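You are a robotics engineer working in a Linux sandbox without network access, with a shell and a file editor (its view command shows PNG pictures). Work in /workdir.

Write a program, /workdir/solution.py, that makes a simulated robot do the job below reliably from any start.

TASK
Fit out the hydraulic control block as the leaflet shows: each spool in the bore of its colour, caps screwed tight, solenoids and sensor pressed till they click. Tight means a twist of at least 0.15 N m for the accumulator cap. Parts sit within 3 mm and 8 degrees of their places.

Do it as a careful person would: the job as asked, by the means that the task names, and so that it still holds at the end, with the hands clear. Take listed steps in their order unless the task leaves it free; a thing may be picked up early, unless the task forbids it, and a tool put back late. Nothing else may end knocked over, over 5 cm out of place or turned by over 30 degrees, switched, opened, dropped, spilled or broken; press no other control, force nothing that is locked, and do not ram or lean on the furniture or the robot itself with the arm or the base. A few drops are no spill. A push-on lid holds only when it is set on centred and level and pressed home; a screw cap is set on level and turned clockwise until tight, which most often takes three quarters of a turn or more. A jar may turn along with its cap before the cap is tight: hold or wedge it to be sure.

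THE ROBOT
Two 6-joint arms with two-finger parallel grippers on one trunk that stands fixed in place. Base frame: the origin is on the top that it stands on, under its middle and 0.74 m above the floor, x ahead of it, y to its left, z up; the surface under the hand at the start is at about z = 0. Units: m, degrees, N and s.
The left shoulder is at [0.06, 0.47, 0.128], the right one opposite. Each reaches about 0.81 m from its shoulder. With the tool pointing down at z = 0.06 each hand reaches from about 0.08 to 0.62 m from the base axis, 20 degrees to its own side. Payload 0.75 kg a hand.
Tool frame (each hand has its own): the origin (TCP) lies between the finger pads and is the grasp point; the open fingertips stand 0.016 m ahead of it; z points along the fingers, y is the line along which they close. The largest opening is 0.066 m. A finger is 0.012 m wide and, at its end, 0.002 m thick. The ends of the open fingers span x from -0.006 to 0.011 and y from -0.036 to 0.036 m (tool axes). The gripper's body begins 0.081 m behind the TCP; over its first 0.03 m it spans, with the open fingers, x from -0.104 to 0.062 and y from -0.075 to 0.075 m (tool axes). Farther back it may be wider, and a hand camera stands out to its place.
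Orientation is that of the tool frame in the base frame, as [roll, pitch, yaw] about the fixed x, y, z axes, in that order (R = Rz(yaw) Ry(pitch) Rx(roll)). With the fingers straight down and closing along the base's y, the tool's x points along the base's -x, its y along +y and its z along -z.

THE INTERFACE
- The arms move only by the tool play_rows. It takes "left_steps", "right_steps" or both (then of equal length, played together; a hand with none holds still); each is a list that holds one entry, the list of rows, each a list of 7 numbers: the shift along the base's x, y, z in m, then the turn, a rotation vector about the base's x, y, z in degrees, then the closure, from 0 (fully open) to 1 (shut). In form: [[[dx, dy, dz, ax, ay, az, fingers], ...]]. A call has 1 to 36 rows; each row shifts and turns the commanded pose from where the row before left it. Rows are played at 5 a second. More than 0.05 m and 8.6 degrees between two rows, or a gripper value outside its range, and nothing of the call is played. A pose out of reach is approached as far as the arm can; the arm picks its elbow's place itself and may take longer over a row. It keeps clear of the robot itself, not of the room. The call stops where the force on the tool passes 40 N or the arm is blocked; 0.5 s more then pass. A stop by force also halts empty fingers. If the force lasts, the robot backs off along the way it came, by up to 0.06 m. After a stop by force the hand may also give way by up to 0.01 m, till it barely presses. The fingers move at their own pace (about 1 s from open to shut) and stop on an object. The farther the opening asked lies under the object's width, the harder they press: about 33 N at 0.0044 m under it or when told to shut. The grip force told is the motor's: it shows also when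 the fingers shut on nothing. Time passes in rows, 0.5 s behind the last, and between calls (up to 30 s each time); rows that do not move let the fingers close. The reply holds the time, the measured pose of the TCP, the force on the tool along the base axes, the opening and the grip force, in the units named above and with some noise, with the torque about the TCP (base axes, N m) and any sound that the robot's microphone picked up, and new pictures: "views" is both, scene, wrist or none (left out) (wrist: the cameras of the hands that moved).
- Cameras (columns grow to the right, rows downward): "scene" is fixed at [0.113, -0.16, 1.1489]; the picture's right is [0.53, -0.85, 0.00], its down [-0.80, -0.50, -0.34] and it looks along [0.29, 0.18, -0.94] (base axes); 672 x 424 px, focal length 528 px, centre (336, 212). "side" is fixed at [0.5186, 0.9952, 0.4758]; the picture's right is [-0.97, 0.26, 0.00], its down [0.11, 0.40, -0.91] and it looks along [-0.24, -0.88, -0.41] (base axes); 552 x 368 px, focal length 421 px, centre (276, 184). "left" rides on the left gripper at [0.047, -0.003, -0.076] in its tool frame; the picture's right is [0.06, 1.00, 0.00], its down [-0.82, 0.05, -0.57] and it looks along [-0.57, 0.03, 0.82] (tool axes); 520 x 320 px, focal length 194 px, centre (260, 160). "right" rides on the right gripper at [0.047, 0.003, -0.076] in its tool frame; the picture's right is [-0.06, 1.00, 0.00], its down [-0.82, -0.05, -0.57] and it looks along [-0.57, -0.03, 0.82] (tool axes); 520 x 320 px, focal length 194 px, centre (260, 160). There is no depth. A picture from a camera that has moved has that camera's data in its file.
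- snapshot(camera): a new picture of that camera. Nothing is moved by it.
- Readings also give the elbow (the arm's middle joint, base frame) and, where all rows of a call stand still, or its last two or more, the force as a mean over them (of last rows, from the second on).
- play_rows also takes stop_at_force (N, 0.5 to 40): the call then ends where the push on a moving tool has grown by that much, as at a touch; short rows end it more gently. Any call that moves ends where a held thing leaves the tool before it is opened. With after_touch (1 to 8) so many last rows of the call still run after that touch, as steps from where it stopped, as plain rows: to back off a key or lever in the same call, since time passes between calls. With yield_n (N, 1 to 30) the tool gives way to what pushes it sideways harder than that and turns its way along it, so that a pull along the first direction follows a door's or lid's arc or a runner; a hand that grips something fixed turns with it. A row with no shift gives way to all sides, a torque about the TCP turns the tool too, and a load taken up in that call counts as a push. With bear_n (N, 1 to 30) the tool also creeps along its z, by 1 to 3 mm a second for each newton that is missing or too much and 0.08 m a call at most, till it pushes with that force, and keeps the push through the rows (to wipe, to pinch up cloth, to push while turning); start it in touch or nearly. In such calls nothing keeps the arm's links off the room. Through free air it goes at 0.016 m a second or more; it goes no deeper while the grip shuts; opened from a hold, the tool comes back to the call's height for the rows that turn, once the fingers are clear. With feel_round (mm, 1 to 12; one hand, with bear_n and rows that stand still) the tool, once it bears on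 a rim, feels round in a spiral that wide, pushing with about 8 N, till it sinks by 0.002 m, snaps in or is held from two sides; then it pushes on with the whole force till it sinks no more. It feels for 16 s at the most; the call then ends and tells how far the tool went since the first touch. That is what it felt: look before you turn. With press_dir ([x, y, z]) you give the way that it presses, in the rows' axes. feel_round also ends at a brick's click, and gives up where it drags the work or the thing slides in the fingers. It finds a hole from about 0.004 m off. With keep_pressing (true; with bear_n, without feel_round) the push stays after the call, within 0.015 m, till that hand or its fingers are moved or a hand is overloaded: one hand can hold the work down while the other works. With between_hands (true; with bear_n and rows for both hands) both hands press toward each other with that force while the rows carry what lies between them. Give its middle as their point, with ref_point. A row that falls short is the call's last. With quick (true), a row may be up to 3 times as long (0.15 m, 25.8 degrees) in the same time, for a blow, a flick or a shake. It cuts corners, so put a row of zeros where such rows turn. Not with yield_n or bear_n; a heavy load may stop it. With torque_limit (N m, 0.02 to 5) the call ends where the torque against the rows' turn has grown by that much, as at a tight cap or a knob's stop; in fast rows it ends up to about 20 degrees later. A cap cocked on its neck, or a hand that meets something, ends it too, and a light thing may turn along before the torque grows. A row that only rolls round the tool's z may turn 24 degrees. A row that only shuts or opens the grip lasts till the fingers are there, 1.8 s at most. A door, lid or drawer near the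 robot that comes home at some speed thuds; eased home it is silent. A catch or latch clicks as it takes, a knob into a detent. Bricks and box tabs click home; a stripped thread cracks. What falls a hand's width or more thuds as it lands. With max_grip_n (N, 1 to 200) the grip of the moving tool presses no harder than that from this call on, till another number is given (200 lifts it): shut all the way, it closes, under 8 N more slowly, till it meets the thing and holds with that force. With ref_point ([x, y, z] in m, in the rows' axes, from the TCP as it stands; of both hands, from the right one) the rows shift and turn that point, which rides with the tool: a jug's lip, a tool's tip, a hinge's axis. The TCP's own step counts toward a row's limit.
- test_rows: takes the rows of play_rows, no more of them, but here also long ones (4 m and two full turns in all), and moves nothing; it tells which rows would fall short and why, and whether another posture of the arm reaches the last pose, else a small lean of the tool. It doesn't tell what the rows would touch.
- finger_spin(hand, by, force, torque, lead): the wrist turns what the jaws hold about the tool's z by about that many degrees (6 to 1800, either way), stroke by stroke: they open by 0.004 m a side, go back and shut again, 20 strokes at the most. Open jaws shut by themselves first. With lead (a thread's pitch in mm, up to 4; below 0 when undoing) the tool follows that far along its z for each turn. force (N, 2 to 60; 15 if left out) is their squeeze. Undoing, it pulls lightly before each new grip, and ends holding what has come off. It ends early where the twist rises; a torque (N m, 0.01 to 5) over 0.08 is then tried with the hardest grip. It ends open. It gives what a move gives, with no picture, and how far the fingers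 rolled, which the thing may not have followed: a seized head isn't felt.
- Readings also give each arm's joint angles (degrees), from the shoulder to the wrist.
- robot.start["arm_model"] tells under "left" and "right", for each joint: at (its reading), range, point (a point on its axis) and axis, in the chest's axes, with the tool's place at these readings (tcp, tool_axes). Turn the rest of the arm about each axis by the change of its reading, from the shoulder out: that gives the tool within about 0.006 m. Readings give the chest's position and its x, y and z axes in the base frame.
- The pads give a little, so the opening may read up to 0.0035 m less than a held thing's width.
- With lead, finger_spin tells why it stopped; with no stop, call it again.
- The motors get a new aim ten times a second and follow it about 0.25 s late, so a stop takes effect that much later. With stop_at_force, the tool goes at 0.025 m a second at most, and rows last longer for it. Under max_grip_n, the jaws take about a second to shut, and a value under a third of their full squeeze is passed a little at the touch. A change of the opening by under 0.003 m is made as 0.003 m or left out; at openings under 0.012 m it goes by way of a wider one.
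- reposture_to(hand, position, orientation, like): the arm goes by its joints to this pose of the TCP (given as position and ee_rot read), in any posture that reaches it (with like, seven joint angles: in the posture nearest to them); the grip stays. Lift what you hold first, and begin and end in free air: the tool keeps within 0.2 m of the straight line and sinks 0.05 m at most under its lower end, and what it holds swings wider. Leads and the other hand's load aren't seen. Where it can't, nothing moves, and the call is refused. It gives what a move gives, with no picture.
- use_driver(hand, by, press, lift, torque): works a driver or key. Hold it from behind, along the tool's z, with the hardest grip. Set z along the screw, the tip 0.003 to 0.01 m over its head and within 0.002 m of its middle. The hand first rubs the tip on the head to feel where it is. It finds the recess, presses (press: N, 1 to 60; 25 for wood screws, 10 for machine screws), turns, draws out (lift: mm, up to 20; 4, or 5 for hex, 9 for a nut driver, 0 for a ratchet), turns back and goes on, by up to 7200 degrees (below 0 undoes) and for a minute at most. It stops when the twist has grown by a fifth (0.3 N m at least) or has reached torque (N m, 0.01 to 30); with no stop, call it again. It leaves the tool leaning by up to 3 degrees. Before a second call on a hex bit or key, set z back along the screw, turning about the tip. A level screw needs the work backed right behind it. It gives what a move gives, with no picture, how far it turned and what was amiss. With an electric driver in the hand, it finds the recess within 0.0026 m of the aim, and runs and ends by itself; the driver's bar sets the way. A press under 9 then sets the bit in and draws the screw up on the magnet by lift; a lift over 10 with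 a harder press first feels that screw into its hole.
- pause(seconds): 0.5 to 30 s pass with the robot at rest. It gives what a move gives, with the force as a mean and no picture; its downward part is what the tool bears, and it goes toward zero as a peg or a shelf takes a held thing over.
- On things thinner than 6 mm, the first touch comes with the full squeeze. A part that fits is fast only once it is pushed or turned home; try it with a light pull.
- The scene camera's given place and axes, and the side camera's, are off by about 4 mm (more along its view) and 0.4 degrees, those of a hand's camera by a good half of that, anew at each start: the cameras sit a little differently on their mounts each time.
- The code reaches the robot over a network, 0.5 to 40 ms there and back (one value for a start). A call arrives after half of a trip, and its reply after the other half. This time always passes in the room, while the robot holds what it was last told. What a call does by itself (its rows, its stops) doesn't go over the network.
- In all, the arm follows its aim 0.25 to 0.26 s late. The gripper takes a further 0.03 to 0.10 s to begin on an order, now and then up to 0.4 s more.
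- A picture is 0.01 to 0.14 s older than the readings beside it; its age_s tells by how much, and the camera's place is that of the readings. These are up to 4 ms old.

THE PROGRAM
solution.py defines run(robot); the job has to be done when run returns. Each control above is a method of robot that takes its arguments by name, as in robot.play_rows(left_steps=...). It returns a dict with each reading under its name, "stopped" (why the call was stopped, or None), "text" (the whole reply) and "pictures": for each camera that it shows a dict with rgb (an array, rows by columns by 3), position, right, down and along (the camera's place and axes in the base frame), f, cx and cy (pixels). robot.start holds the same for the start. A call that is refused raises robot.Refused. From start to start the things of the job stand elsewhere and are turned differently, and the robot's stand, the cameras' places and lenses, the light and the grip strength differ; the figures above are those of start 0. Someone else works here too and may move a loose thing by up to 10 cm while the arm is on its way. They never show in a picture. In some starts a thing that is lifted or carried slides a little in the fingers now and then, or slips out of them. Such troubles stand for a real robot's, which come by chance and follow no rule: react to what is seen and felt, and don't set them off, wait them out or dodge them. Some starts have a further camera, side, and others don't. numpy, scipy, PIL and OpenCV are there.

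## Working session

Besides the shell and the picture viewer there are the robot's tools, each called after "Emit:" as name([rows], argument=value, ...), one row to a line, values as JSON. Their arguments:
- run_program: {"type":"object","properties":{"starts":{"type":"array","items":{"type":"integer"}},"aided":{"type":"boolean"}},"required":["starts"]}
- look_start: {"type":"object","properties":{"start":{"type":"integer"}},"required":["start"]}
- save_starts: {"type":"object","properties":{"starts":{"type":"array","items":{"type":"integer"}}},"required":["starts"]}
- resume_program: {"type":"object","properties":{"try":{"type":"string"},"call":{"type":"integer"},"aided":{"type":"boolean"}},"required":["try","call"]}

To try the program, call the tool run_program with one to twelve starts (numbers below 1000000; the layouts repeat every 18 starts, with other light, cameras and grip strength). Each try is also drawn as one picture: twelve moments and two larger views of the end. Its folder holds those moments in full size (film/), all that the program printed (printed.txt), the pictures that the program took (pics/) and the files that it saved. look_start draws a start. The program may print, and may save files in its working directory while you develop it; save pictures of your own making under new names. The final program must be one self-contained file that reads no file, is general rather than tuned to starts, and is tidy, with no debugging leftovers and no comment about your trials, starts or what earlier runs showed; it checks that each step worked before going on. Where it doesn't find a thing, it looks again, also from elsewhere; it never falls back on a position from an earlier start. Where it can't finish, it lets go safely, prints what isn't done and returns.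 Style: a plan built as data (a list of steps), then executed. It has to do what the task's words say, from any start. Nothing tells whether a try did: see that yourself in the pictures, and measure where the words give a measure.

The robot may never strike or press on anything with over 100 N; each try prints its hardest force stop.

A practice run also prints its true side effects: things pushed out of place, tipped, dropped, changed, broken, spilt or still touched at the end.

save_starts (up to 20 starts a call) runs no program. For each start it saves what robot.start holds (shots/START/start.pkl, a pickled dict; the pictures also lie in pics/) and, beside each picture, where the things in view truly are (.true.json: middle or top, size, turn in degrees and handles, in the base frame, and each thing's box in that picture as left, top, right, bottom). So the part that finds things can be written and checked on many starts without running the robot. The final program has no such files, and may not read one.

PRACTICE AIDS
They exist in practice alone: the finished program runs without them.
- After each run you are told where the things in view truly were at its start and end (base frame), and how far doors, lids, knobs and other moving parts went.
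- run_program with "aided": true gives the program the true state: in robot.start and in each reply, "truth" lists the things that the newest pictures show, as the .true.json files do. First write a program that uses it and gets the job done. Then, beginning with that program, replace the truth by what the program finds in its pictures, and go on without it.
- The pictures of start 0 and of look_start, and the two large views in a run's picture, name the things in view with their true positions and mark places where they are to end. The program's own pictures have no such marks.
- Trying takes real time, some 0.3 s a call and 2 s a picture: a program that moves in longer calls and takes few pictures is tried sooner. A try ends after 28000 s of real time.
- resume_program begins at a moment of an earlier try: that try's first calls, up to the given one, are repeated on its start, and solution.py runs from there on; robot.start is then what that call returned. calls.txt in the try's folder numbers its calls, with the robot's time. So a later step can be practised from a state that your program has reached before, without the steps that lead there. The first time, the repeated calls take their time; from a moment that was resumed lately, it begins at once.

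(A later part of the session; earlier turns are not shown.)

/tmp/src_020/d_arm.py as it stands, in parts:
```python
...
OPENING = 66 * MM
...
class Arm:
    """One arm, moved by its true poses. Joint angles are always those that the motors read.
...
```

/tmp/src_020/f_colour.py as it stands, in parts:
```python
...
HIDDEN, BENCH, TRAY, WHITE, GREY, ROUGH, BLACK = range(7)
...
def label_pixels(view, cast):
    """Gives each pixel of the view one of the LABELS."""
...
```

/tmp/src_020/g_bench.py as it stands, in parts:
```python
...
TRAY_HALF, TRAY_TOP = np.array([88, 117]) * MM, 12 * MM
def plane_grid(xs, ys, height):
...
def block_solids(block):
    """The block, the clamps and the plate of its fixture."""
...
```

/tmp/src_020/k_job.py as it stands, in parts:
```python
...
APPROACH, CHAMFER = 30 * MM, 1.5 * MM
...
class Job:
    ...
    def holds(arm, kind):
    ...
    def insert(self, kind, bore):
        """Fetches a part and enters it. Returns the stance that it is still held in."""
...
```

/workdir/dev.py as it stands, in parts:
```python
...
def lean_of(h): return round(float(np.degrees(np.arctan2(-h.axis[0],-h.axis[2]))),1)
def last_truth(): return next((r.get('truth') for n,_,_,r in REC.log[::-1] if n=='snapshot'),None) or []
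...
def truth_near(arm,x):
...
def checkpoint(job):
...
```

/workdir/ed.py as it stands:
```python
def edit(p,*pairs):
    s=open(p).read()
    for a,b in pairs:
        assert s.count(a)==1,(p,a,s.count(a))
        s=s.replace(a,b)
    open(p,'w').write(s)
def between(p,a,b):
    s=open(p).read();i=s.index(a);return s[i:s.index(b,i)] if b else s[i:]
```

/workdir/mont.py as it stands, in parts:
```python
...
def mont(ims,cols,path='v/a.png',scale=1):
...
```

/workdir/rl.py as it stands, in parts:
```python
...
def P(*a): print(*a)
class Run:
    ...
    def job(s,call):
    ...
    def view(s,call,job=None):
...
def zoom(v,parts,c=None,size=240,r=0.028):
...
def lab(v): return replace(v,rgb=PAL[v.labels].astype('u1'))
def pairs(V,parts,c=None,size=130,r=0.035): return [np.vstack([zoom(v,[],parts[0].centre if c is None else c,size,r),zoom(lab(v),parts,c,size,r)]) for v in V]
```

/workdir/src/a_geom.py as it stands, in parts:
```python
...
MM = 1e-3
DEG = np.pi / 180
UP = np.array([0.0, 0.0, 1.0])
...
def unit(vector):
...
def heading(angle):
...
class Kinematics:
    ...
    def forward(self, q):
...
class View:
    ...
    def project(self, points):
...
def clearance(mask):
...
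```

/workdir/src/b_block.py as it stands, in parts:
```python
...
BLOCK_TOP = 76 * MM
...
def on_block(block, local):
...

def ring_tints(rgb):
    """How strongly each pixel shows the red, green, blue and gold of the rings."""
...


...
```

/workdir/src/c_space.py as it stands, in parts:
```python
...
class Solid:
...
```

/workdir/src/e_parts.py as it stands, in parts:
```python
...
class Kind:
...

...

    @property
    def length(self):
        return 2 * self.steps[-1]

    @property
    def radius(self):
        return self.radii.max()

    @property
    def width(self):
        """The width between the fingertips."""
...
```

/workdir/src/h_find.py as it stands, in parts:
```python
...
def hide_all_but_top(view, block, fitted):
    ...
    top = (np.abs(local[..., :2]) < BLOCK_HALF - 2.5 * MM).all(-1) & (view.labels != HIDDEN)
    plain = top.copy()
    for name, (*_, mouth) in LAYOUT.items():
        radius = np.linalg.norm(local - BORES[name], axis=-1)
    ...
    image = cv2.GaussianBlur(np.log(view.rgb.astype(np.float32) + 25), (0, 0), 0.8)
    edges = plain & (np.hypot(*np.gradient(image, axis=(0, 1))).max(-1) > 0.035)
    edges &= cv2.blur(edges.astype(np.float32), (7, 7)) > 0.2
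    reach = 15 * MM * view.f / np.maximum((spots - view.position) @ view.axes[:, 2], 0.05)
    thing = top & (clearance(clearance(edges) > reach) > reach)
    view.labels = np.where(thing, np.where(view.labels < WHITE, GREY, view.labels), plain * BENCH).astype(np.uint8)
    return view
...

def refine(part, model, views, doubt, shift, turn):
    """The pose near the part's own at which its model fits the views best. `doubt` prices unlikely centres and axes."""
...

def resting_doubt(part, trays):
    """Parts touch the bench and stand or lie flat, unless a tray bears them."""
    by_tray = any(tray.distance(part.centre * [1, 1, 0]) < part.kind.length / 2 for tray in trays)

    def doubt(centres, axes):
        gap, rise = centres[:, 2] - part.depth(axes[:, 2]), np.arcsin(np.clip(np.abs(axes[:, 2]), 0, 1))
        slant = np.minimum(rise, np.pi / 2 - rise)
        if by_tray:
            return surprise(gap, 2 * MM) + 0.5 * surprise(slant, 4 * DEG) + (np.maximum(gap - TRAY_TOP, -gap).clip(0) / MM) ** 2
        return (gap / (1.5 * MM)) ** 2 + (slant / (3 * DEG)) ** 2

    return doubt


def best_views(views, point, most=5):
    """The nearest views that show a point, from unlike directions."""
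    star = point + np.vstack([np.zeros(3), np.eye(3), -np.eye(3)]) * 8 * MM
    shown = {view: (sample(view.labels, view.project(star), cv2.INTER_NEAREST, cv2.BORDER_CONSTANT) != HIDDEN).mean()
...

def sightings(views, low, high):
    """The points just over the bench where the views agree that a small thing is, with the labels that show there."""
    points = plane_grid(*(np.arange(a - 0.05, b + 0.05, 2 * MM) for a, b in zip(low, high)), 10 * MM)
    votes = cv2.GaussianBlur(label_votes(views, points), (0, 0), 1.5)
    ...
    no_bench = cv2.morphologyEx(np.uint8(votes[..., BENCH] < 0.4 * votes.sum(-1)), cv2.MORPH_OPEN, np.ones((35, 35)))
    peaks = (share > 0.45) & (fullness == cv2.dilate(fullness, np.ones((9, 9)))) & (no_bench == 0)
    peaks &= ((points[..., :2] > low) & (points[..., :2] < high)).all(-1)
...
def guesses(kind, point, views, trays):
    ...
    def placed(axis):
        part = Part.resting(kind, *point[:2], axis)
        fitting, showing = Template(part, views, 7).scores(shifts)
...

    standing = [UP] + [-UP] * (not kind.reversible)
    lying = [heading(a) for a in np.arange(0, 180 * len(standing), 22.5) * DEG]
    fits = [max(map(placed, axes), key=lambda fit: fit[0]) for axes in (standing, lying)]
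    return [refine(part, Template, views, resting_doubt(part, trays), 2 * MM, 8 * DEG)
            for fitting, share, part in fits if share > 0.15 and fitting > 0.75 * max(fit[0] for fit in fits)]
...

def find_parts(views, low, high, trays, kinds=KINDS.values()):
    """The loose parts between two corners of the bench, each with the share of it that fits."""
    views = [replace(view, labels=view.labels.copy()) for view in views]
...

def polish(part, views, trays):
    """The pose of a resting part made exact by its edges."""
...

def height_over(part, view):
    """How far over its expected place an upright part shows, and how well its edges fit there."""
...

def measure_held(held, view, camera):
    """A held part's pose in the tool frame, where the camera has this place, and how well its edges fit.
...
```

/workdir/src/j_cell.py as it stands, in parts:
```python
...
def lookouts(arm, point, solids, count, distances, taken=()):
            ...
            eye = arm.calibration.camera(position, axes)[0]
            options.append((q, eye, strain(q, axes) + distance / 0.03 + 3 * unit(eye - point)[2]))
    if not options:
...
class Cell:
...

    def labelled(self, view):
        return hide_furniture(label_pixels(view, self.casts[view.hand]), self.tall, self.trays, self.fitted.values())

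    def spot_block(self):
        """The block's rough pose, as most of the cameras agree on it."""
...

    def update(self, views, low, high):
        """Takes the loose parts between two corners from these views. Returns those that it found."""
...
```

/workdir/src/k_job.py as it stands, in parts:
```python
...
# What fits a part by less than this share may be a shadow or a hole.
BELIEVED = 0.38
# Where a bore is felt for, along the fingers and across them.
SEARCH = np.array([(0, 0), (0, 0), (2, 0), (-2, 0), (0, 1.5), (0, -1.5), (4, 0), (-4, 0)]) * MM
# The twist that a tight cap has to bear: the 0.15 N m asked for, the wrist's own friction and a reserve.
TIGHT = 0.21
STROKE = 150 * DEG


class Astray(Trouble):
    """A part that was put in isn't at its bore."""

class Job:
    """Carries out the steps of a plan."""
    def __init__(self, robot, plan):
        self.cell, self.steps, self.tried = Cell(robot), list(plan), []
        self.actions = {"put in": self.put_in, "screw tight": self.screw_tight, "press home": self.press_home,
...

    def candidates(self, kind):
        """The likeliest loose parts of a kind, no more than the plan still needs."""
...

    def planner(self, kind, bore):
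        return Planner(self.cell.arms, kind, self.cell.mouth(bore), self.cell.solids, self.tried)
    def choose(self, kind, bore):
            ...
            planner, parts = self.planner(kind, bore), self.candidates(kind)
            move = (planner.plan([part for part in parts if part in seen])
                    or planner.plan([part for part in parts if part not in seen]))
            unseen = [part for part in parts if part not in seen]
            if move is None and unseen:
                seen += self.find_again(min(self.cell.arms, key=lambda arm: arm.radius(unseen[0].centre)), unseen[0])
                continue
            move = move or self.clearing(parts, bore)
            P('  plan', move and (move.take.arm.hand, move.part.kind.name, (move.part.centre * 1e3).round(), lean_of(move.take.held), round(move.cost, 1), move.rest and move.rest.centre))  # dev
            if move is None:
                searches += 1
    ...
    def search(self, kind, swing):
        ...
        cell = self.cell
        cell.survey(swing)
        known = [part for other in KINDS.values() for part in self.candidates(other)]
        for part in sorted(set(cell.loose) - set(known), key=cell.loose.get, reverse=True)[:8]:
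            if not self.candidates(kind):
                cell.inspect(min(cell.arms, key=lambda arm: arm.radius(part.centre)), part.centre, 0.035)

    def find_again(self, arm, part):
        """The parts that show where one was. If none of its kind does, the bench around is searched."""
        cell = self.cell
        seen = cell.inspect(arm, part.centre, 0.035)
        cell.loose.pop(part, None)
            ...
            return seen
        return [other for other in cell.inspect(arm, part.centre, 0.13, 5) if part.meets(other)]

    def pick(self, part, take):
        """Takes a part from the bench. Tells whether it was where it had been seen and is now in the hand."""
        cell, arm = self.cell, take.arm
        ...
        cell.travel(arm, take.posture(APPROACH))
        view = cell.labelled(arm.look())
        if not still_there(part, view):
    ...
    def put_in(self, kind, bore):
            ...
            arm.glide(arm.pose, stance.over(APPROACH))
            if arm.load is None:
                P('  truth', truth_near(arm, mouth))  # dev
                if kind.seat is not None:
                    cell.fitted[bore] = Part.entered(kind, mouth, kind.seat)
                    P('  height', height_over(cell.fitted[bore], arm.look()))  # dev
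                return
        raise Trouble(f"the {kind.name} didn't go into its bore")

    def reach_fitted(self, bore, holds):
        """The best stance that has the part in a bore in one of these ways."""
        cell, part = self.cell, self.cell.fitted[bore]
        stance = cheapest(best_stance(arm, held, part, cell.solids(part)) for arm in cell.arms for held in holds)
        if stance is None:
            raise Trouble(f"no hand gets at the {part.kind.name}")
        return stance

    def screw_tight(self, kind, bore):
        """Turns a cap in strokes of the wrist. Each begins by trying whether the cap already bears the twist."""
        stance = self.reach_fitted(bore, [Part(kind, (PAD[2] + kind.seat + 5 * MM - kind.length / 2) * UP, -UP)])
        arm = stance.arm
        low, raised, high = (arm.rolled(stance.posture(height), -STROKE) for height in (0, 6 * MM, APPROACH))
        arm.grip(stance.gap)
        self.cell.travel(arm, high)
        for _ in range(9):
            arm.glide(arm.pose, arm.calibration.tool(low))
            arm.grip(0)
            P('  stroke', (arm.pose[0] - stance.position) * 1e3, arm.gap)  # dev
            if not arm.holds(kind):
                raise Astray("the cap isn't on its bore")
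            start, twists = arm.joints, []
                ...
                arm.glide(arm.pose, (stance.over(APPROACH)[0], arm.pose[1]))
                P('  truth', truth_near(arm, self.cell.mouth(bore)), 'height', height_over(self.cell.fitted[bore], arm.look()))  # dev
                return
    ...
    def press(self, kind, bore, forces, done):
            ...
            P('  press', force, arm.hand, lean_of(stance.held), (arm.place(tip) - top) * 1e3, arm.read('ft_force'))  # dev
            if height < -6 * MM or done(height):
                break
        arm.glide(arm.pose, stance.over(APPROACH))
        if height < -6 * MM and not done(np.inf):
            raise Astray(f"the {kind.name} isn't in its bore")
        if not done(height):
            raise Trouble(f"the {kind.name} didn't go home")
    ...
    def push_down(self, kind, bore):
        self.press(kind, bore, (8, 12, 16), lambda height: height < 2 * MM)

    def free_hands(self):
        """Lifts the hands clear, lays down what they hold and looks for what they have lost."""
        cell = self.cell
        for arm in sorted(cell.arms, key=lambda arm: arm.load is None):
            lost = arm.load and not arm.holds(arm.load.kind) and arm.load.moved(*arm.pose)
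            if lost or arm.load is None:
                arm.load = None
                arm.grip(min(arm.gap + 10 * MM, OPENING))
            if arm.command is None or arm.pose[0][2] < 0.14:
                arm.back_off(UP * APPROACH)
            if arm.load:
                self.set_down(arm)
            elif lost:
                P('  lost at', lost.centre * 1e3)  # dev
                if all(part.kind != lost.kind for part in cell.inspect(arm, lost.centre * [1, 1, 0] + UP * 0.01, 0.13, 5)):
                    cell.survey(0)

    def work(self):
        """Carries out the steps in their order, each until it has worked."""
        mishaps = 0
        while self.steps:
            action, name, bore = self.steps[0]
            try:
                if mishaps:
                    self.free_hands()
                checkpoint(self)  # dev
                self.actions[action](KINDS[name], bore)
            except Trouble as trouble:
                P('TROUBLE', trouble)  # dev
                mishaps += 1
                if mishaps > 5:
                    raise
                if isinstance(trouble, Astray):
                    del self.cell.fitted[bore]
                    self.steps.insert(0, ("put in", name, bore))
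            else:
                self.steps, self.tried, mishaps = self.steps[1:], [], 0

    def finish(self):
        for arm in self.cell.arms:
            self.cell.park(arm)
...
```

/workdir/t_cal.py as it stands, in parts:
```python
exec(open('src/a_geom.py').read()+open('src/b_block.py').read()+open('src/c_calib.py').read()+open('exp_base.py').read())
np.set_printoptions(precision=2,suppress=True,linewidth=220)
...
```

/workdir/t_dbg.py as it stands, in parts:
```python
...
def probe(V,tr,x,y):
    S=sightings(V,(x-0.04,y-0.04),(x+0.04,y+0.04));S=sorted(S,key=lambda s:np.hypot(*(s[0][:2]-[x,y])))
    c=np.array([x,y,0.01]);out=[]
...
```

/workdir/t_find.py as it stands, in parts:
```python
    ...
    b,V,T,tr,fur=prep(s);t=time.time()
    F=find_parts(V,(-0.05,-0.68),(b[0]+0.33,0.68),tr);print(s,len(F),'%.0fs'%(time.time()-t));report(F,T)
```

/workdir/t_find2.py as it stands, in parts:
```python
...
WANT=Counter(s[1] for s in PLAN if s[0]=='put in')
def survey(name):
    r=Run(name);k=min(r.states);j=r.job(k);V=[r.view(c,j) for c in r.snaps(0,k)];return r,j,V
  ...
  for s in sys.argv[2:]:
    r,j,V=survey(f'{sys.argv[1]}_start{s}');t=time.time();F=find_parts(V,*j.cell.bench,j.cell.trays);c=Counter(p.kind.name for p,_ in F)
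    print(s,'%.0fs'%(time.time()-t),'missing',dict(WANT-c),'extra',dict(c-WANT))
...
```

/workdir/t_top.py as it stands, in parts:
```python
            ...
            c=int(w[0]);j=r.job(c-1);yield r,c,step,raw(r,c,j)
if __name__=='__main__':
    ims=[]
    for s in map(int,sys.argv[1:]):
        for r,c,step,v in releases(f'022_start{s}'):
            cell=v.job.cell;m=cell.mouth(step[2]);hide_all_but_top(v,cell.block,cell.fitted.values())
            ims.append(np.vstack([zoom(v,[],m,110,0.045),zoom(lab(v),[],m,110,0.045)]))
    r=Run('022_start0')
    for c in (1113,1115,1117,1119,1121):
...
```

View /workdir/v/a.png

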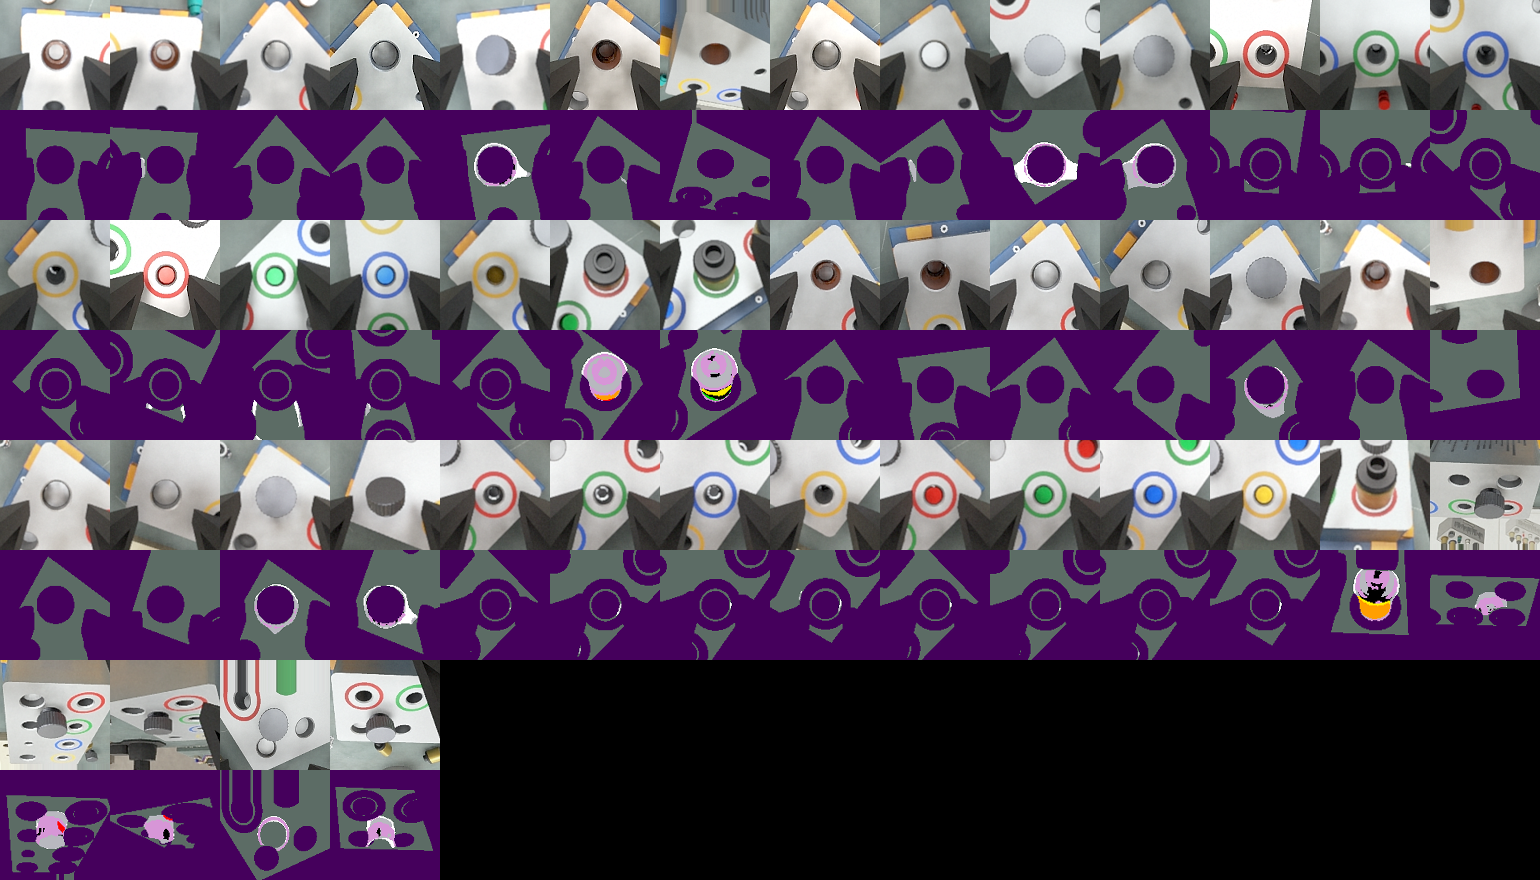

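```bash
cd /workdir && python3 - <<'E'
from ed import *
p='src/h_find.py'
edit(p,
('''    plain = top.copy()
''','''    plain = top & (clearance(~view.free) > 4)
'''),
('reach = 15 * MM * view.f','reach = 20 * MM * view.f'),
('''    thing = top & (clearance(clearance(edges) > reach) > reach)
''','''    thing = clearance(clearance(edges) > reach) > reach
    thing = top & (clearance(clearance(~thing) > reach / 6) <= reach / 6)
'''),
(between(p,'def resting_doubt(','def best_views('),'''def resting_doubt(part, trays):
    """Parts touch the ground and stand or lie flat, unless a tray bears them or they are partly in a bore."""
    ground = ground_under(part.centre)
    by_tray = any(tray.distance(part.centre * [1, 1, 0]) < part.kind.length / 2 for tray in trays)
    low, high = (-0.7 * part.kind.length, 0) if ground else (0, TRAY_TOP)

    def doubt(centres, axes):
        gap, rise = centres[:, 2] - part.depth(axes[:, 2]) - ground, np.arcsin(np.clip(np.abs(axes[:, 2]), 0, 1))
        slant = np.minimum(rise, np.pi / 2 - rise)
        if ground or by_tray:
            return surprise(gap, 2 * MM) + 0.5 * surprise(slant, 4 * DEG) + ((gap - gap.clip(low, high)) / MM) ** 2
        return (gap / (1.5 * MM)) ** 2 + (slant / (3 * DEG)) ** 2

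    return doubt


'''),
('def sightings(views, low, high):\n    """The points just over the bench','def sightings(views, low, high, ground):\n    """The points just over the ground'),
('for a, b in zip(low, high)), 10 * MM)','for a, b in zip(low, high)), ground + 10 * MM)'),
('''    peaks = (share > 0.45) & (fullness == cv2.dilate(fullness, np.ones((9, 9)))) & (no_bench == 0)''',
'''    peaks = (share > 0.45) & (fullness == cv2.dilate(fullness, np.ones((9, 9)))) & ((no_bench == 0) | (ground > 0))'''),
('part = Part.resting(kind, *point[:2], axis)','part = Part.resting(kind, *point[:2], axis, ground_under(point))'),
('''def find_parts(views, low, high, trays, kinds=KINDS.values()):
    """The loose parts between two corners of the bench, each''','''def find_parts(views, low, high, ground, trays, kinds):
    """The loose parts between two corners of the bench or of the block's top, each'''),
('sightings(views, low, high):\n        near','sightings(views, low, high, ground):\n        near'),
(between(p,'def height_over(','def measure_held('),''))
edit('src/b_block.py',('''def ring_tints(''','''def ground_under(point):
    return BLOCK_TOP if point[2] > 0.8 * BLOCK_TOP else 0.0


def ring_tints('''))
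E
sed -i 's/find_parts(V,\*j.cell.bench,j.cell.trays)/find_parts(V,*j.cell.bench,0,j.cell.trays,KINDS.values())/' t_find2.py; sed -i 's/(b\[0\]+0.33,0.68),tr)/(b[0]+0.33,0.68),0,tr,KINDS.values())/' t_find.py; sed -i 's/(x+0.04,y+0.04));S=/(x+0.04,y+0.04),0);S=/' t_dbg.py
cat > t2.py <<'E'
exec(open('t_top.py').read().split("if __name__")[0])
ims=[]
def show(V,kind,m,cell,r=0.12):
    t=time.time();F=find_parts(V,m[:2]-r,m[:2]+r,BLOCK_TOP,[],[kind])
    for p,s in F[:1]: p=polish(p,V,[]);ims.extend(pairs(V[:4],[p],p.centre,110,0.04))
    return ['%s %s s%.2f -> %s %s'%((p.centre-m)*1e3,p.axis,s,(polish(p,V,[]).centre-m)*1e3,polish(p,V,[]).axis) for p,s in F],'%.1fs'%(time.time()-t)
r=Run('022_start0');V=[raw(r,c) for c in (1113,1115,1117,1119,1121)];cell=V[0].job.cell
for v in V: hide_all_but_top(v,cell.block,[])
print(show(V,KINDS['cap'],on_block(cell.block,[0,0,BLOCK_TOP]),cell))
for s in range(8):
    o=[]
    for r,c,step,v in releases(f'022_start{s}'):
        cell=v.job.cell;m=cell.mouth(step[2]);hide_all_but_top(v,cell.block,cell.fitted.values());k=KINDS[step[1]]
        if k.seat:
            p=Part.entered(k,m,k.seat if k.name!='cap' else 2.5*MM);print(s,c,k.name,'share %.2f %.2f'%(Template(p,[v]).score()[1],Template(replace(p,kind=replace(k,ends='glare')),[v]).score()[1]),show([v],k,m,cell,0.03))
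        else:
            px=v.project(plane_grid(*(np.arange(-.03,.03,MM)+x for x in m[:2]),BLOCK_TOP));o.append(int((sample(v.labels,px,cv2.INTER_NEAREST)>BENCH).sum()))
    print(s,'area',o)
mont(ims,14)
E
python3 t2.py
```

```text
(['[-4.92 54.75  4.51] [ 0.   -0.01 -1.  ] s0.47 -> [-6.21 56.    6.93] [-0. -0. -1.]'], '1.1s')
0 1228 cap share 0.59 0.51 (['[-0.2   1.54  9.95] [-0.01  0.01  1.  ] s0.65 -> [ 0.1   1.31 10.31] [-0.02 -0.01  1.  ]', '[ 24.75 -21.19  14.63] [-0.66  0.75 -0.  ] s0.69 -> [ 25.8  -20.84  14.79] [-0.6  0.8 -0. ]'], '0.6s')
0 area [0, 0, 0, 0]
1 326 cap share 0.80 0.68 (['[0.94 1.23 9.99] [0.01 0.01 1.  ] s0.84 -> [0.75 0.7  8.4 ] [-0.   -0.01  1.  ]'], '0.3s')
1 area [0, 0, 0, 0]
2 379 cap share 0.55 0.59 (['[ 1.06 -0.15 10.26] [-0.    0.01  1.  ] s0.59 -> [ 1.3  -0.54 10.72] [-0.02  0.01  1.  ]'], '0.3s')
2 522 cap share 0.74 0.57 (['[ 1.06 -1.19 10.45] [-0.02  0.01  1.  ] s0.76 -> [ 0.75 -0.99 10.48] [-0.01  0.03  1.  ]'], '0.3s')
2 986 solenoid share 0.46 0.69 (['[ 1.89 -0.27 23.7 ] [-0.04  0.04  1.  ] s0.40 -> [ 2.8   0.54 23.78] [-0.08 -0.02  1.  ]'], '0.4s')
2 1020 solenoid share 0.43 0.58 (['[ 4.14 -1.99 26.16] [ 0.   -0.01 -1.  ] s0.43 -> [ 2.99 -3.21 25.8 ] [ 0.07 -0.06 -1.  ]'], '0.3s')
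2 area [0, 0, 0, 0, 0, 0, 0, 0, 0, 0, 0, 0]
3 332 cap share 0.66 0.55 (['[ 4.46 -1.37  9.89] [-0.01  0.    1.  ] s0.71 -> [ 1.08 -0.27 10.53] [-0.05  0.01  1.  ]'], '0.4s')
3 area [0, 0, 0, 0]
4 390 cap share 0.43 0.39 (['[ 1.12 -2.93 10.46] [ 0.01 -0.02  1.  ] s0.53 -> [ 2.34 -1.61 11.02] [-0.05 -0.11  0.99]'], '0.4s')
4 668 cap share 0.52 0.39 (['[ 2.71  2.58 10.13] [0.01 0.01 1.  ] s0.67 -> [ 1.52  0.32 10.08] [-0.02 -0.01  1.  ]'], '0.4s')
4 area [139, 0, 0, 0, 75, 0, 0, 620, 0, 0, 41, 0]
5 286 cap share 0.61 0.53 (['[-0.7   2.91 10.42] [-0.02  0.02 -1.  ] s0.75 -> [ 0.25  1.48 11.57] [ 0.05 -0.05 -1.  ]'], '0.3s')
5 381 cap share 0.48 0.43 (['[-1.61 13.38 10.03] [-0.01  0.03  1.  ] s0.54 -> [-2.52 13.55 10.05] [-0.01  0.01  1.  ]'], '0.4s')
5 area [0, 0, 0, 0, 0, 0, 0, 0]
6 402 cap share 0.58 0.48 (['[ 6.58 -0.45 10.14] [ 0.01 -0.    1.  ] s0.74 -> [ 4.75 -0.05 10.13] [-0.01  0.01  1.  ]'], '0.4s')
6 646 cap share 0.83 0.70 (['[0.38 0.54 9.65] [0.02 0.02 1.  ] s0.83 -> [ 0.69 -0.18  9.78] [0.01 0.01 1.  ]'], '0.3s')
6 area [0, 0, 0, 0, 3, 0, 0, 0, 0, 0]
7 447 cap share 0.85 0.69 (['[ 0.49 -1.14 10.26] [-0.01  0.01  1.  ] s0.86 -> [ 0.67 -0.73 10.77] [-0.02  0.03  1.  ]'], '0.3s')
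7 526 cap share 0.69 0.67 (['[0.26 0.37 9.92] [-0. -0.  1.] s0.69 -> [-0.06  0.01  7.23] [ 0.01 -0.02  1.  ]'], '0.3s')
7 1004 solenoid share 0.48 0.53 (['[ 1.22 -1.35 24.24] [0.02 0.   1.  ] s0.42 -> [ 0.5  -0.51 23.71] [ 0.03 -0.01  1.  ]'], '0.4s')
7 area [0, 0, 0, 0, 0, 0, 0, 0, 0, 0, 0, 0]
```

View /workdir/v/a.png

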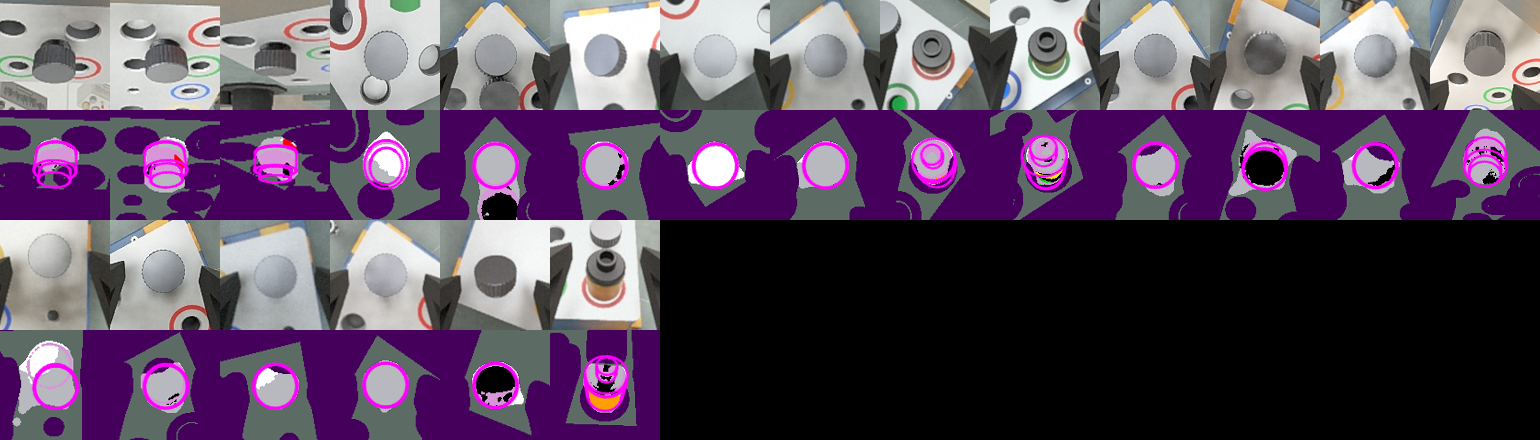

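```bash
cd /workdir && python3 - <<'E'
from ed import *
p='src/h_find.py'
edit(p,
('''    standing = [UP] + [-UP] * (not kind.reversible)
    lying = [heading(a) for a in np.arange(0, 180 * len(standing), 22.5) * DEG]
    fits = [max(map(placed, axes), key=lambda fit: fit[0]) for axes in (standing, lying)]
''','''    fits = [max(map(placed, axes), key=lambda fit: fit[0]) for axes in kind.resting_axes]
'''),
('''def polish(part''','''def edge_fit(part, views, across=0.0, heights=(0.0,)):
    """How well a part's edges fit at best within so far across and at these heights over its place, and that place."""
    span = np.linspace(-across, across, 2 * int(across / MM) + 1)
    shifts = np.vstack([plane_grid(span, span, height).reshape(-1, 3) for height in heights])
    fit = Edges(part, views).worth(shifts, np.tile(np.eye(3), (len(shifts), 1, 1)))
    return fit.max(), replace(part, centre=part.centre + shifts[fit.argmax()])


def settle(part, views):
    """The pose that the edges show of a part on the block, however it lies near the given place, and how well they fit."""
    starts = (Part.resting(part.kind, *part.centre[:2], axis, BLOCK_TOP) for axes in part.kind.resting_axes for axis in axes)
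    fits = sorted((edge_fit(start, views, 8 * MM, np.array([0, -3, -7]) * MM) for start in starts), key=lambda fit: -fit[0])
    doubt = resting_doubt(part, [])
    fits = [edge_fit(refine(start, Edges, views, doubt, MM, turn), views) for _, start in fits[:3] for turn in (3 * DEG, 12 * DEG)]
    return max(fits, key=lambda fit: fit[0] - doubt(fit[1].centre[None], fit[1].axis[None])[0])[::-1]


def polish(part'''))
edit('src/e_parts.py',('''    @property
    def reversible(self):
        return len(self.sections) == 1
''','''    @property
    def reversible(self):
        return len(self.sections) == 1

    @property
    def resting_axes(self):
        """The ways it can stand, and ways it can lie."""
        standing = [UP] + [-UP] * (not self.reversible)
        return standing, [heading(a) for a in np.arange(0, 180 * len(standing), 22.5) * DEG]
'''))
E
cat > t2.py <<'E'
exec(open('t_top.py').read().split("if __name__")[0])
ims=[]
def show(V,kind,m,cell,r=0.12):
    t=time.time();F=find_parts(V,m[:2]-r,m[:2]+r,BLOCK_TOP,[],[kind]);o=[]
    for p,s in F[:1]: p,f=settle(p,V);ims.extend([zoom(v,[p],p.centre,150,0.035) for v in V[:4]]);o.append('%s %s s%.2f fit%.0f'%((p.centre-m)*1e3,p.axis,s,f))
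    return o,'%.1fs'%(time.time()-t)
r=Run('022_start0');V=[raw(r,c) for c in (1113,1115,1117,1119,1121)];cell=V[0].job.cell
for v in V: hide_all_but_top(v,cell.block,[])
print(show(V,KINDS['cap'],on_block(cell.block,[0,0,BLOCK_TOP]),cell))
H=np.arange(-1,6)*MM
for s in range(8):
    o=[]
    for r,c,step,v in releases(f'022_start{s}'):
        cell=v.job.cell;m=cell.mouth(step[2]);hide_all_but_top(v,cell.block,cell.fitted.values());k=KINDS[step[1]]
        if k.seat:
            f,p=edge_fit(Part.entered(k,m,k.seat),[v],MM,H);print(s,c,k.name,'quick %.0f'%f,(p.centre-m)*1e3,show([v],k,m,cell,0.03))
        else:
            k2=KINDS['cap' if 'acc' in step[2] else 'solenoid'];o.append(round(edge_fit(Part.entered(k2,m,k2.seat),[v],MM,H)[0]))
            px=v.project(plane_grid(*(np.arange(-.03,.03,MM)+x for x in m[:2]),BLOCK_TOP))
            if (sample(v.labels,px,cv2.INTER_NEAREST)>BENCH).sum()>30: ims+=[zoom(v,[],m,150,.035),zoom(lab(v),[],m,150,.035)]
    print(s,'neg',o)
mont(ims,10)
E
python3 t2.py
```

```text
(['[-6.29 56.01  9.57] [-0.01  0.01  1.  ] s0.47 fit42'], '4.7s')
0 1228 cap quick 32 [0.  1.  6.5] (['[0.07 1.71 4.59] [-0.01  0.    1.  ] s0.65 fit43'], '1.0s')
0 neg [4, 6, 10, 9]
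1 326 cap quick 45 [1.  1.  7.5] (['[0.71 0.59 7.64] [ 0.   -0.01  1.  ] s0.84 fit53'], '0.9s')
1 neg [3, 7, 9, 10]
2 379 cap quick 27 [1.  0.  8.5] (['[ 1.1  -0.07 11.08] [ 0.   -0.05  1.  ] s0.59 fit37'], '0.9s')
2 522 cap quick 32 [ 1.  -1.   8.5] (['[ 0.77 -1.13 10.65] [-0.01  0.04  1.  ] s0.76 fit42'], '0.9s')
2 986 solenoid quick 42 [ 0.   1.  17.5] (['[-1.88  2.25 16.43] [ 0.1  -0.09  0.99] s0.40 fit64'], '1.1s')
2 1020 solenoid quick 45 [-1.   1.  17.5] (['[-1.02  1.12 15.68] [ 0.01 -0.    1.  ] s0.43 fit56'], '1.1s')
2 neg [13, 14, 8, 5, 24, 21, 29, 23, 48, 29, 41, 25]
3 332 cap quick 35 [1.  0.  8.5] (['[ 0.93 -0.19 10.64] [-0.03  0.    1.  ] s0.71 fit46'], '0.9s')
3 neg [2, 15, 9, 10]
4 390 cap quick 33 [1.  0.  7.5] (['[ 2.38 -1.09  6.39] [-0.08  0.13  0.99] s0.53 fit44'], '1.1s')
4 668 cap quick 37 [1.  0.  8.5] (['[ 1.53 -0.   10.22] [-0.02  0.02  1.  ] s0.67 fit49'], '0.9s')
4 neg [6, 10, 14, 11, 27, 30, 31, 21, 23, 21, 32, 20]
5 286 cap quick 35 [1.  0.  7.5] (['[ 1.28 -1.09  6.87] [0.01 0.01 1.  ] s0.75 fit47'], '1.0s')
5 381 cap quick 26 [ 1.  -1.   8.5] (['[-17.54   3.88  15.54] [-0.99 -0.17 -0.03] s0.54 fit17'], '1.0s')
5 neg [6, 22, 8, 19, 24, 32, 24, 50]
6 402 cap quick 35 [1.  0.  8.5] (['[ 1.2  -0.33 11.38] [-0.1   0.04  0.99] s0.74 fit45'], '1.1s')
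6 646 cap quick 33 [1.  0.  8.5] (['[ 0.85 -0.17  9.95] [-0.01  0.01  1.  ] s0.83 fit36'], '0.8s')
6 neg [9, 7, 14, 16, 23, 28, 39, 30, 22, 26]
7 447 cap quick 28 [ 1.  -1.   8.5] (['[ 0.91 -0.71 11.05] [-0.05  0.03  1.  ] s0.86 fit39'], '0.8s')
7 526 cap quick 51 [0.  0.  5.5] (['[ 0.09 -0.34  4.42] [ 0.01 -0.02  1.  ] s0.69 fit56'], '0.9s')
7 1004 solenoid quick 41 [-1.  -1.  19.5] (['[-2.65 -0.69 15.43] [0. 0. 1.] s0.42 fit52'], '1.1s')
7 neg [5, 14, 8, 10, 30, 33, 29, 22, 29, 29, 32, 33]
```

View /workdir/v/a.png

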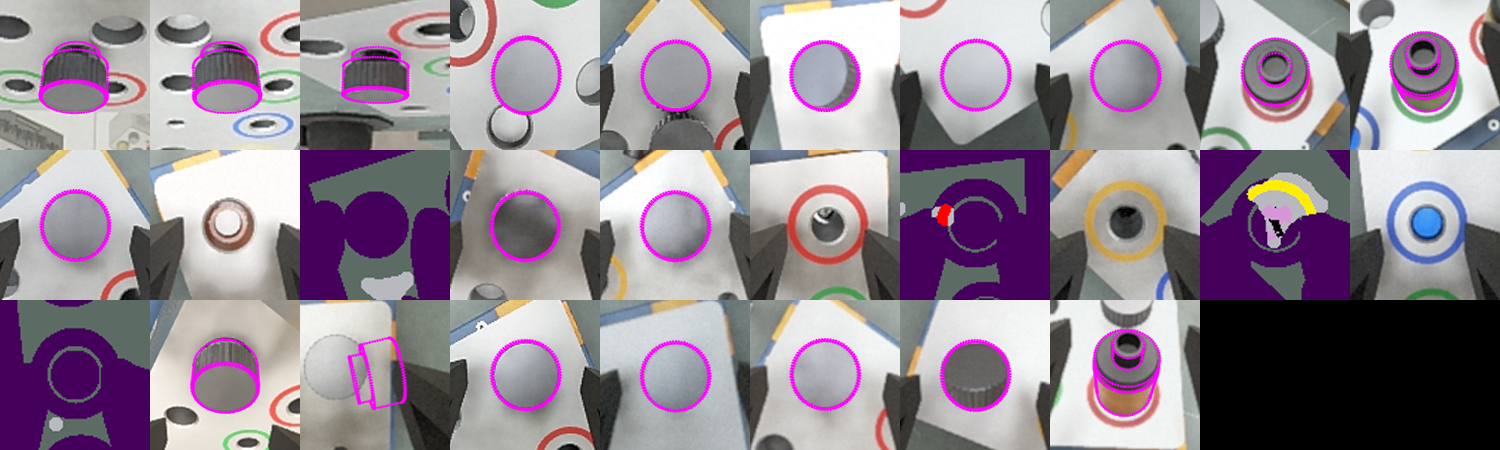

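```bash
cd /workdir && python3 - <<'E'
from ed import *
p='src/h_find.py'
edit(p,
('''    edges = plain & (np.hypot(*np.gradient(image, axis=(0, 1))).max(-1) > 0.035)
''','''    slope = np.hypot(*np.gradient(image, axis=(0, 1))).max(-1)
    edges = plain & (slope > max(0.035, 4.5 * np.median(np.r_[slope[plain], 0])))
'''),
(between(p,'def edge_fit(','    span = np.linspace(-across'),'''def edge_fit(part, views, across=0.0, heights=(0.0,)):
    """How well a part's edges fit at best, within so far across and at these heights over its place, and that place."""
'''),
('''def refine(''','''def clear_round(mouth, view):
    """Whether a view of the block's top shows nothing lying round a bore."""
    spots = plane_grid(*(np.arange(-0.03, 0.03, MM) + middle for middle in mouth[:2]), BLOCK_TOP)
    return (sample(view.labels, view.project(spots), cv2.INTER_NEAREST, cv2.BORDER_CONSTANT) > BENCH).sum() < 100


def refine('''))
p='src/j_cell.py'
edit(p,
('3 * unit(eye - point)[2]))','(-4 if ground_under(point) else 3) * unit(eye - point)[2]))'),
(between(p,'    def labelled(','    def spot_block('),'''    def labelled(self, view, ground):
        label_pixels(view, self.casts[view.hand])
        if ground:
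            return hide_all_but_top(view, self.block, self.fitted.values())
        return hide_furniture(view, self.tall, self.trays, self.fitted.values())

    def nearest_arm(self, point):
        return min(self.arms, key=lambda arm: arm.radius(point))

'''),
(between(p,'    def update(','    def survey('),'''    def update(self, views, low, high, ground=0.0, kinds=tuple(KINDS.values())):
        """Takes the loose parts between two corners, on the bench or on the block, from these views. Returns those found."""
        views = [self.labelled(view, ground) for view in views]
        for part in list(self.loose):
            inside = ground_under(part.centre) == ground and ((part.centre[:2] > low) & (part.centre[:2] < high)).all()
            if inside and part.kind in kinds and best_views(views, part.centre):
                del self.loose[part]
        for view, part in product(views, self.loose):
            hide_part(view, part)
        found = dict(find_parts(views, low - 0.01, high + 0.01, ground, self.trays, kinds))
        P('   found', '; '.join('%s %s z%.2f s%.2f' % (p.kind.name, (p.centre * 1e3).round(), p.axis[2], s) for p, s in found.items()))  # dev
        if ground:
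            fits = [settle(part, views) for part in list(found)[:3]]
            P('   on top', [((p.centre * 1e3).round(1), p.axis, round(f)) for p, f in fits], [(t['name'], t['centre'], t.get('tilt')) for t in last_truth() if t.get('centre', [0, 0, 0])[2] > 0.077 and 'tilt' in t])  # dev
            found = {part: 1.0 for part, fit in sorted(fits, key=lambda fit: -fit[1])[:1] if fit > 27}
        self.loose.update(found)
        return list(found)

    def inspect(self, arm, point, reach, count, kind):
        """Looks closely round a point of the bench for any parts, or of the block for one of a kind. Returns those found."""
        distances, ground = np.array([0.09, 0.12, 0.15]) + reach, ground_under(point)
        self.close_ups = self.tour(arm, lookouts(arm, point, self.solids(), count + (ground > 0), distances))
        kinds = (kind,) if ground else tuple(KINDS.values())
        return self.update(self.close_ups, point[:2] - reach, point[:2] + reach, ground, kinds) if self.close_ups else []

'''))
p='src/k_job.py'
edit(p,
(between(p,'class Astray','class Job'),''),
('''        self.cell, self.steps, self.tried = Cell(robot), list(plan), []''','''        self.cell, self.steps, self.tried, self.lost = Cell(robot), list(plan), [], None'''),
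(between(p,'    def candidates(','    def planner('),'''    def needed(self, kind):
        return sum(step[:2] == ("put in", kind.name) for step in self.steps)

    def candidates(self, kind):
        """The likeliest loose parts of a kind, no more than the plan still needs."""
        parts = [part for part, share in self.cell.loose.items() if part.kind == kind and share > BELIEVED]
        return sorted(parts, key=self.cell.loose.get, reverse=True)[:self.needed(kind)]

'''),
('''            move = (planner.plan([part for part in parts if part in seen])
                    or planner.plan([part for part in parts if part not in seen]))
            unseen = [part for part in parts if part not in seen]
            if move is None and unseen:
                seen += self.find_again(min(self.cell.arms, key=lambda arm: arm.radius(unseen[0].centre)), unseen[0])
                continue
''','''            unseen = [part for part in parts if part not in seen]
            move = (planner.plan([part for part in parts if ground_under(part.centre)])
                    or planner.plan([part for part in parts if part in seen]) or planner.plan(unseen))
            if move is None and unseen:
                seen += self.find_again(self.cell.nearest_arm(unseen[0].centre), unseen[0])
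                continue
'''),
('cell.inspect(min(cell.arms, key=lambda arm: arm.radius(part.centre)), part.centre, 0.035)','cell.inspect(cell.nearest_arm(part.centre), part.centre, CLOSE, 2, kind)'),
('''        cell.survey(swing)
        known =''','''        cell.survey(swing)
        if not self.candidates(kind):
            self.search_top(kind)
        known ='''),
('''    def find_again(''','''    def search_top(self, kind):
        middle = on_block(self.cell.block, UP * BLOCK_TOP)
        self.cell.inspect(self.cell.nearest_arm(middle), middle, 0.11, 4, kind)

    def look_for(self, lost):
        """Searches the block, the bench round the place where a part was lost and then all the bench, till it shows."""
        cell, kind, spot = self.cell, lost.kind, lost.centre * [1, 1, 0]
        searches = (lambda: block_solids(cell.block)[0].distance(spot) < 0.06 and self.search_top(kind),
                    lambda: cell.inspect(cell.nearest_arm(spot), spot + UP * 0.01, WIDE, 5, kind), lambda: cell.survey(0))
        for search in searches:
            if len(self.candidates(kind)) < self.needed(kind):
                search()

    def find_again('''),
('seen = cell.inspect(arm, part.centre, 0.035)','seen = cell.inspect(arm, part.centre, CLOSE, 2, part.kind)'),
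('cell.inspect(arm, part.centre, 0.13, 5) if','cell.inspect(arm, part.centre, WIDE, 5, part.kind) if'),
('If none of its kind does, the bench around is searched.','If none of its kind does, all round there is searched.'),
('BELIEVED = 0.38\n','BELIEVED = 0.38\n# How far round a place a close and a wide look reach.\nCLOSE, WIDE = 0.035, 0.13\n'),
('view = cell.labelled(arm.look())','view = cell.labelled(arm.look(), ground_under(part.centre))'),
('Takes a part from the bench. Tells','Takes a loose part. Tells'),
(between(p,'            if arm.load is None:\n                P(\'  truth\'','    def reach_fitted('),'''            if arm.load is None:
                break
        if arm.load is None:
            view, seated = cell.labelled(arm.look(), BLOCK_TOP), Part.entered(kind, mouth, kind.seat or 0)
            P('  truth', truth_near(arm, mouth))  # dev
            if (still_there(seated, view) if kind.seat else clear_round(mouth, view)) or self.in_bore(kind, bore):
                cell.fitted.update({bore: seated} if kind.seat else {})
                return
        raise Trouble(f"the {kind.name} didn't go into its bore")

    def in_bore(self, kind, bore):
        """Looks from several sides whether a part that no hand holds is in its bore. If not, it counts as loose or lost."""
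        cell, mouth = self.cell, self.cell.mouth(bore)
        fitted = cell.fitted.pop(bore, None)
        found = cell.inspect(cell.nearest_arm(mouth), mouth + UP * 0.01, CLOSE, 2, kind)
        if kind.seat is None:
            return not found
        for part in found:
            offset = part.point(0) - mouth
            if part.axis[2] > np.cos(9 * DEG) and np.hypot(*offset[:2]) < 2.5 * MM and offset[2] < -MM:
                del cell.loose[part]
                cell.fitted.update({bore: fitted} if fitted else {})
                return True
        self.lost = Part.entered(kind, mouth, 0)
        return False

'''),
('raise Astray("the cap isn\'t on its bore")','raise Trouble("the cap isn\'t where the fingers shut")'),
(", 'height', height_over(self.cell.fitted[bore], arm.look()))",")"),
('''            if height < -6 * MM or done(height):
                break
''','''            if done(height) or height < -6 * MM:
                break
'''),
('''        if height < -6 * MM and not done(np.inf):
            raise Astray(f"the {kind.name} isn't in its bore")
''',''),
('lambda height: height < 2 * MM','lambda height: abs(height) < 2.5 * MM'),
(between(p,'    def free_hands(','    def finish('),'''    def free_hands(self):
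        """Lifts the hands clear and lays down what they hold."""
        for arm in sorted(self.cell.arms, key=lambda arm: arm.load is None):
            if arm.load and not arm.holds(arm.load.kind):
                self.lost, arm.load = arm.load.moved(*arm.pose), None
                P('  lost at', self.lost.centre * 1e3)  # dev
            if arm.load is None and arm.closure == 1:
                arm.grip(min(arm.gap + 10 * MM, OPENING))
            if arm.command is None or arm.pose[0][2] < 0.14:
                arm.back_off(UP * APPROACH)
            if arm.load:
                self.set_down(arm)

    def recover(self):
        """After a mishap: frees the hands, goes back a step if the part has left its bore, and looks for what is lost."""
        self.free_hands()
        action, name, bore = self.steps[0]
        if action != "put in" and not self.in_bore(KINDS[name], bore):
            self.steps.insert(0, ("put in", name, bore))
        if self.lost:
            self.look_for(self.lost)
            self.lost = None

    def work(self):
        """Carries out the steps in their order, each until it has worked."""
        mishaps, fewest = 0, len(self.steps)
        while self.steps:
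            try:
                checkpoint(self)  # dev
                action, name, bore = self.steps[0]
                self.actions[action](KINDS[name], bore)
                del self.steps[0]
            except Trouble as trouble:
                P('TROUBLE', trouble)  # dev
                mishaps = self.overcome(trouble, mishaps)
            if len(self.steps) < fewest:
                mishaps, fewest, self.tried = 0, len(self.steps), []

    def overcome(self, trouble, mishaps):
        """Recovers from a trouble, and from any that the recovery meets. Returns the count of the step's mishaps."""
        while mishaps < MOST_MISHAPS:
            mishaps += 1
            try:
                self.recover()
                return mishaps
            except Trouble as further:
                P('TROUBLE in recovery', further)  # dev
                trouble = further
        raise trouble

'''),
('STROKE = 150 * DEG\n','STROKE = 150 * DEG\nMOST_MISHAPS = 6\n'))
E
cat > t_plan2.py <<'E'
exec(open('rl.py').read())
exec(open('t_find2.py').read().split("if __name__")[0].split('\n',1)[1])
def simulate(j):
    c=j.cell;o=[];n=[0]
    def adm(self,path): n[0]+=1;return min(self.radius(self.kinematics.forward(q)[0])-0.03*abs(self.kinematics.forward(q)[1][:,1]@unit((self.kinematics.forward(q)[0]-self.kinematics.shoulder)*[1,1,0])) for q in path)>0.125
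    Arm.admits=adm
    while j.steps:
        act,kn,bore=j.steps[0];k=KINDS[kn];txt=kn[:3]+':'
        if act=='put in':
          for _ in range(3):
            t=time.time();pl=j.planner(k,bore);parts=j.candidates(k);m=pl.plan(parts) or j.clearing(parts,bore);t=time.time()-t
            if m is None: txt+='NONE%s'%[p.centre[:2] for p in parts];break
            txt+='%s%s%d/%.0f'%('' if m.part.kind==k else '['+m.part.kind.name+']',m.take.arm.hand[0],lean_of(m.take.held),m.cost)+('(%.0fs)'%t if t>5 else '');del c.loose[m.part]
            if m.rest is None: txt+='d%.0f'%(entry_depth(m.take.held)*1e3);break
            c.loose[m.rest]=1;txt+='>'
          if k.seat: c.fitted[bore]=Part.entered(k,c.mouth(bore),k.seat)
          o.append(txt)
        del j.steps[0]
    print('  ',' '.join(o),'asks',n[0])
for s in sys.argv[1:]:
    r,j,V=survey(f'022_start{s}');j.steps=list(PLAN);j.cell.loose=dict(find_parts(V,*j.cell.bench,0,j.cell.trays,KINDS.values()));t=time.time();print(s);simulate(j);print('   %.0fs'%(time.time()-t))
E
./par.sh t_plan2.py "0 1 2 3" "4 5 6 7"
```

```text
Traceback (most recent call last):
  File "/workdir/t_plan2.py", line 21, in <module>
    r,j,V=survey(f'022_start{s}');j.steps=list(PLAN);j.cell.loose=dict(find_parts(V,*j.cell.bench,0,j.cell.trays,KINDS.values()));t=time.time();print(s);simulate(j);print('   %.0fs'%(time.time()-t))
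          ~~~~~~^^^^^^^^^^^^^^^^^
  File "<string>", line 4, in survey
  File "<string>", line 21, in view
TypeError: Cell.labelled() missing 1 required positional argument: 'ground'
Traceback (most recent call last):
  File "/workdir/t_plan2.py", line 21, in <module>
    r,j,V=survey(f'022_start{s}');j.steps=list(PLAN);j.cell.loose=dict(find_parts(V,*j.cell.bench,0,j.cell.trays,KINDS.values()));t=time.time();print(s);simulate(j);print('   %.0fs'%(time.time()-t))
          ~~~~~~^^^^^^^^^^^^^^^^^
  File "<string>", line 4, in survey
  File "<string>", line 21, in view
TypeError: Cell.labelled() missing 1 required positional argument: 'ground'
```

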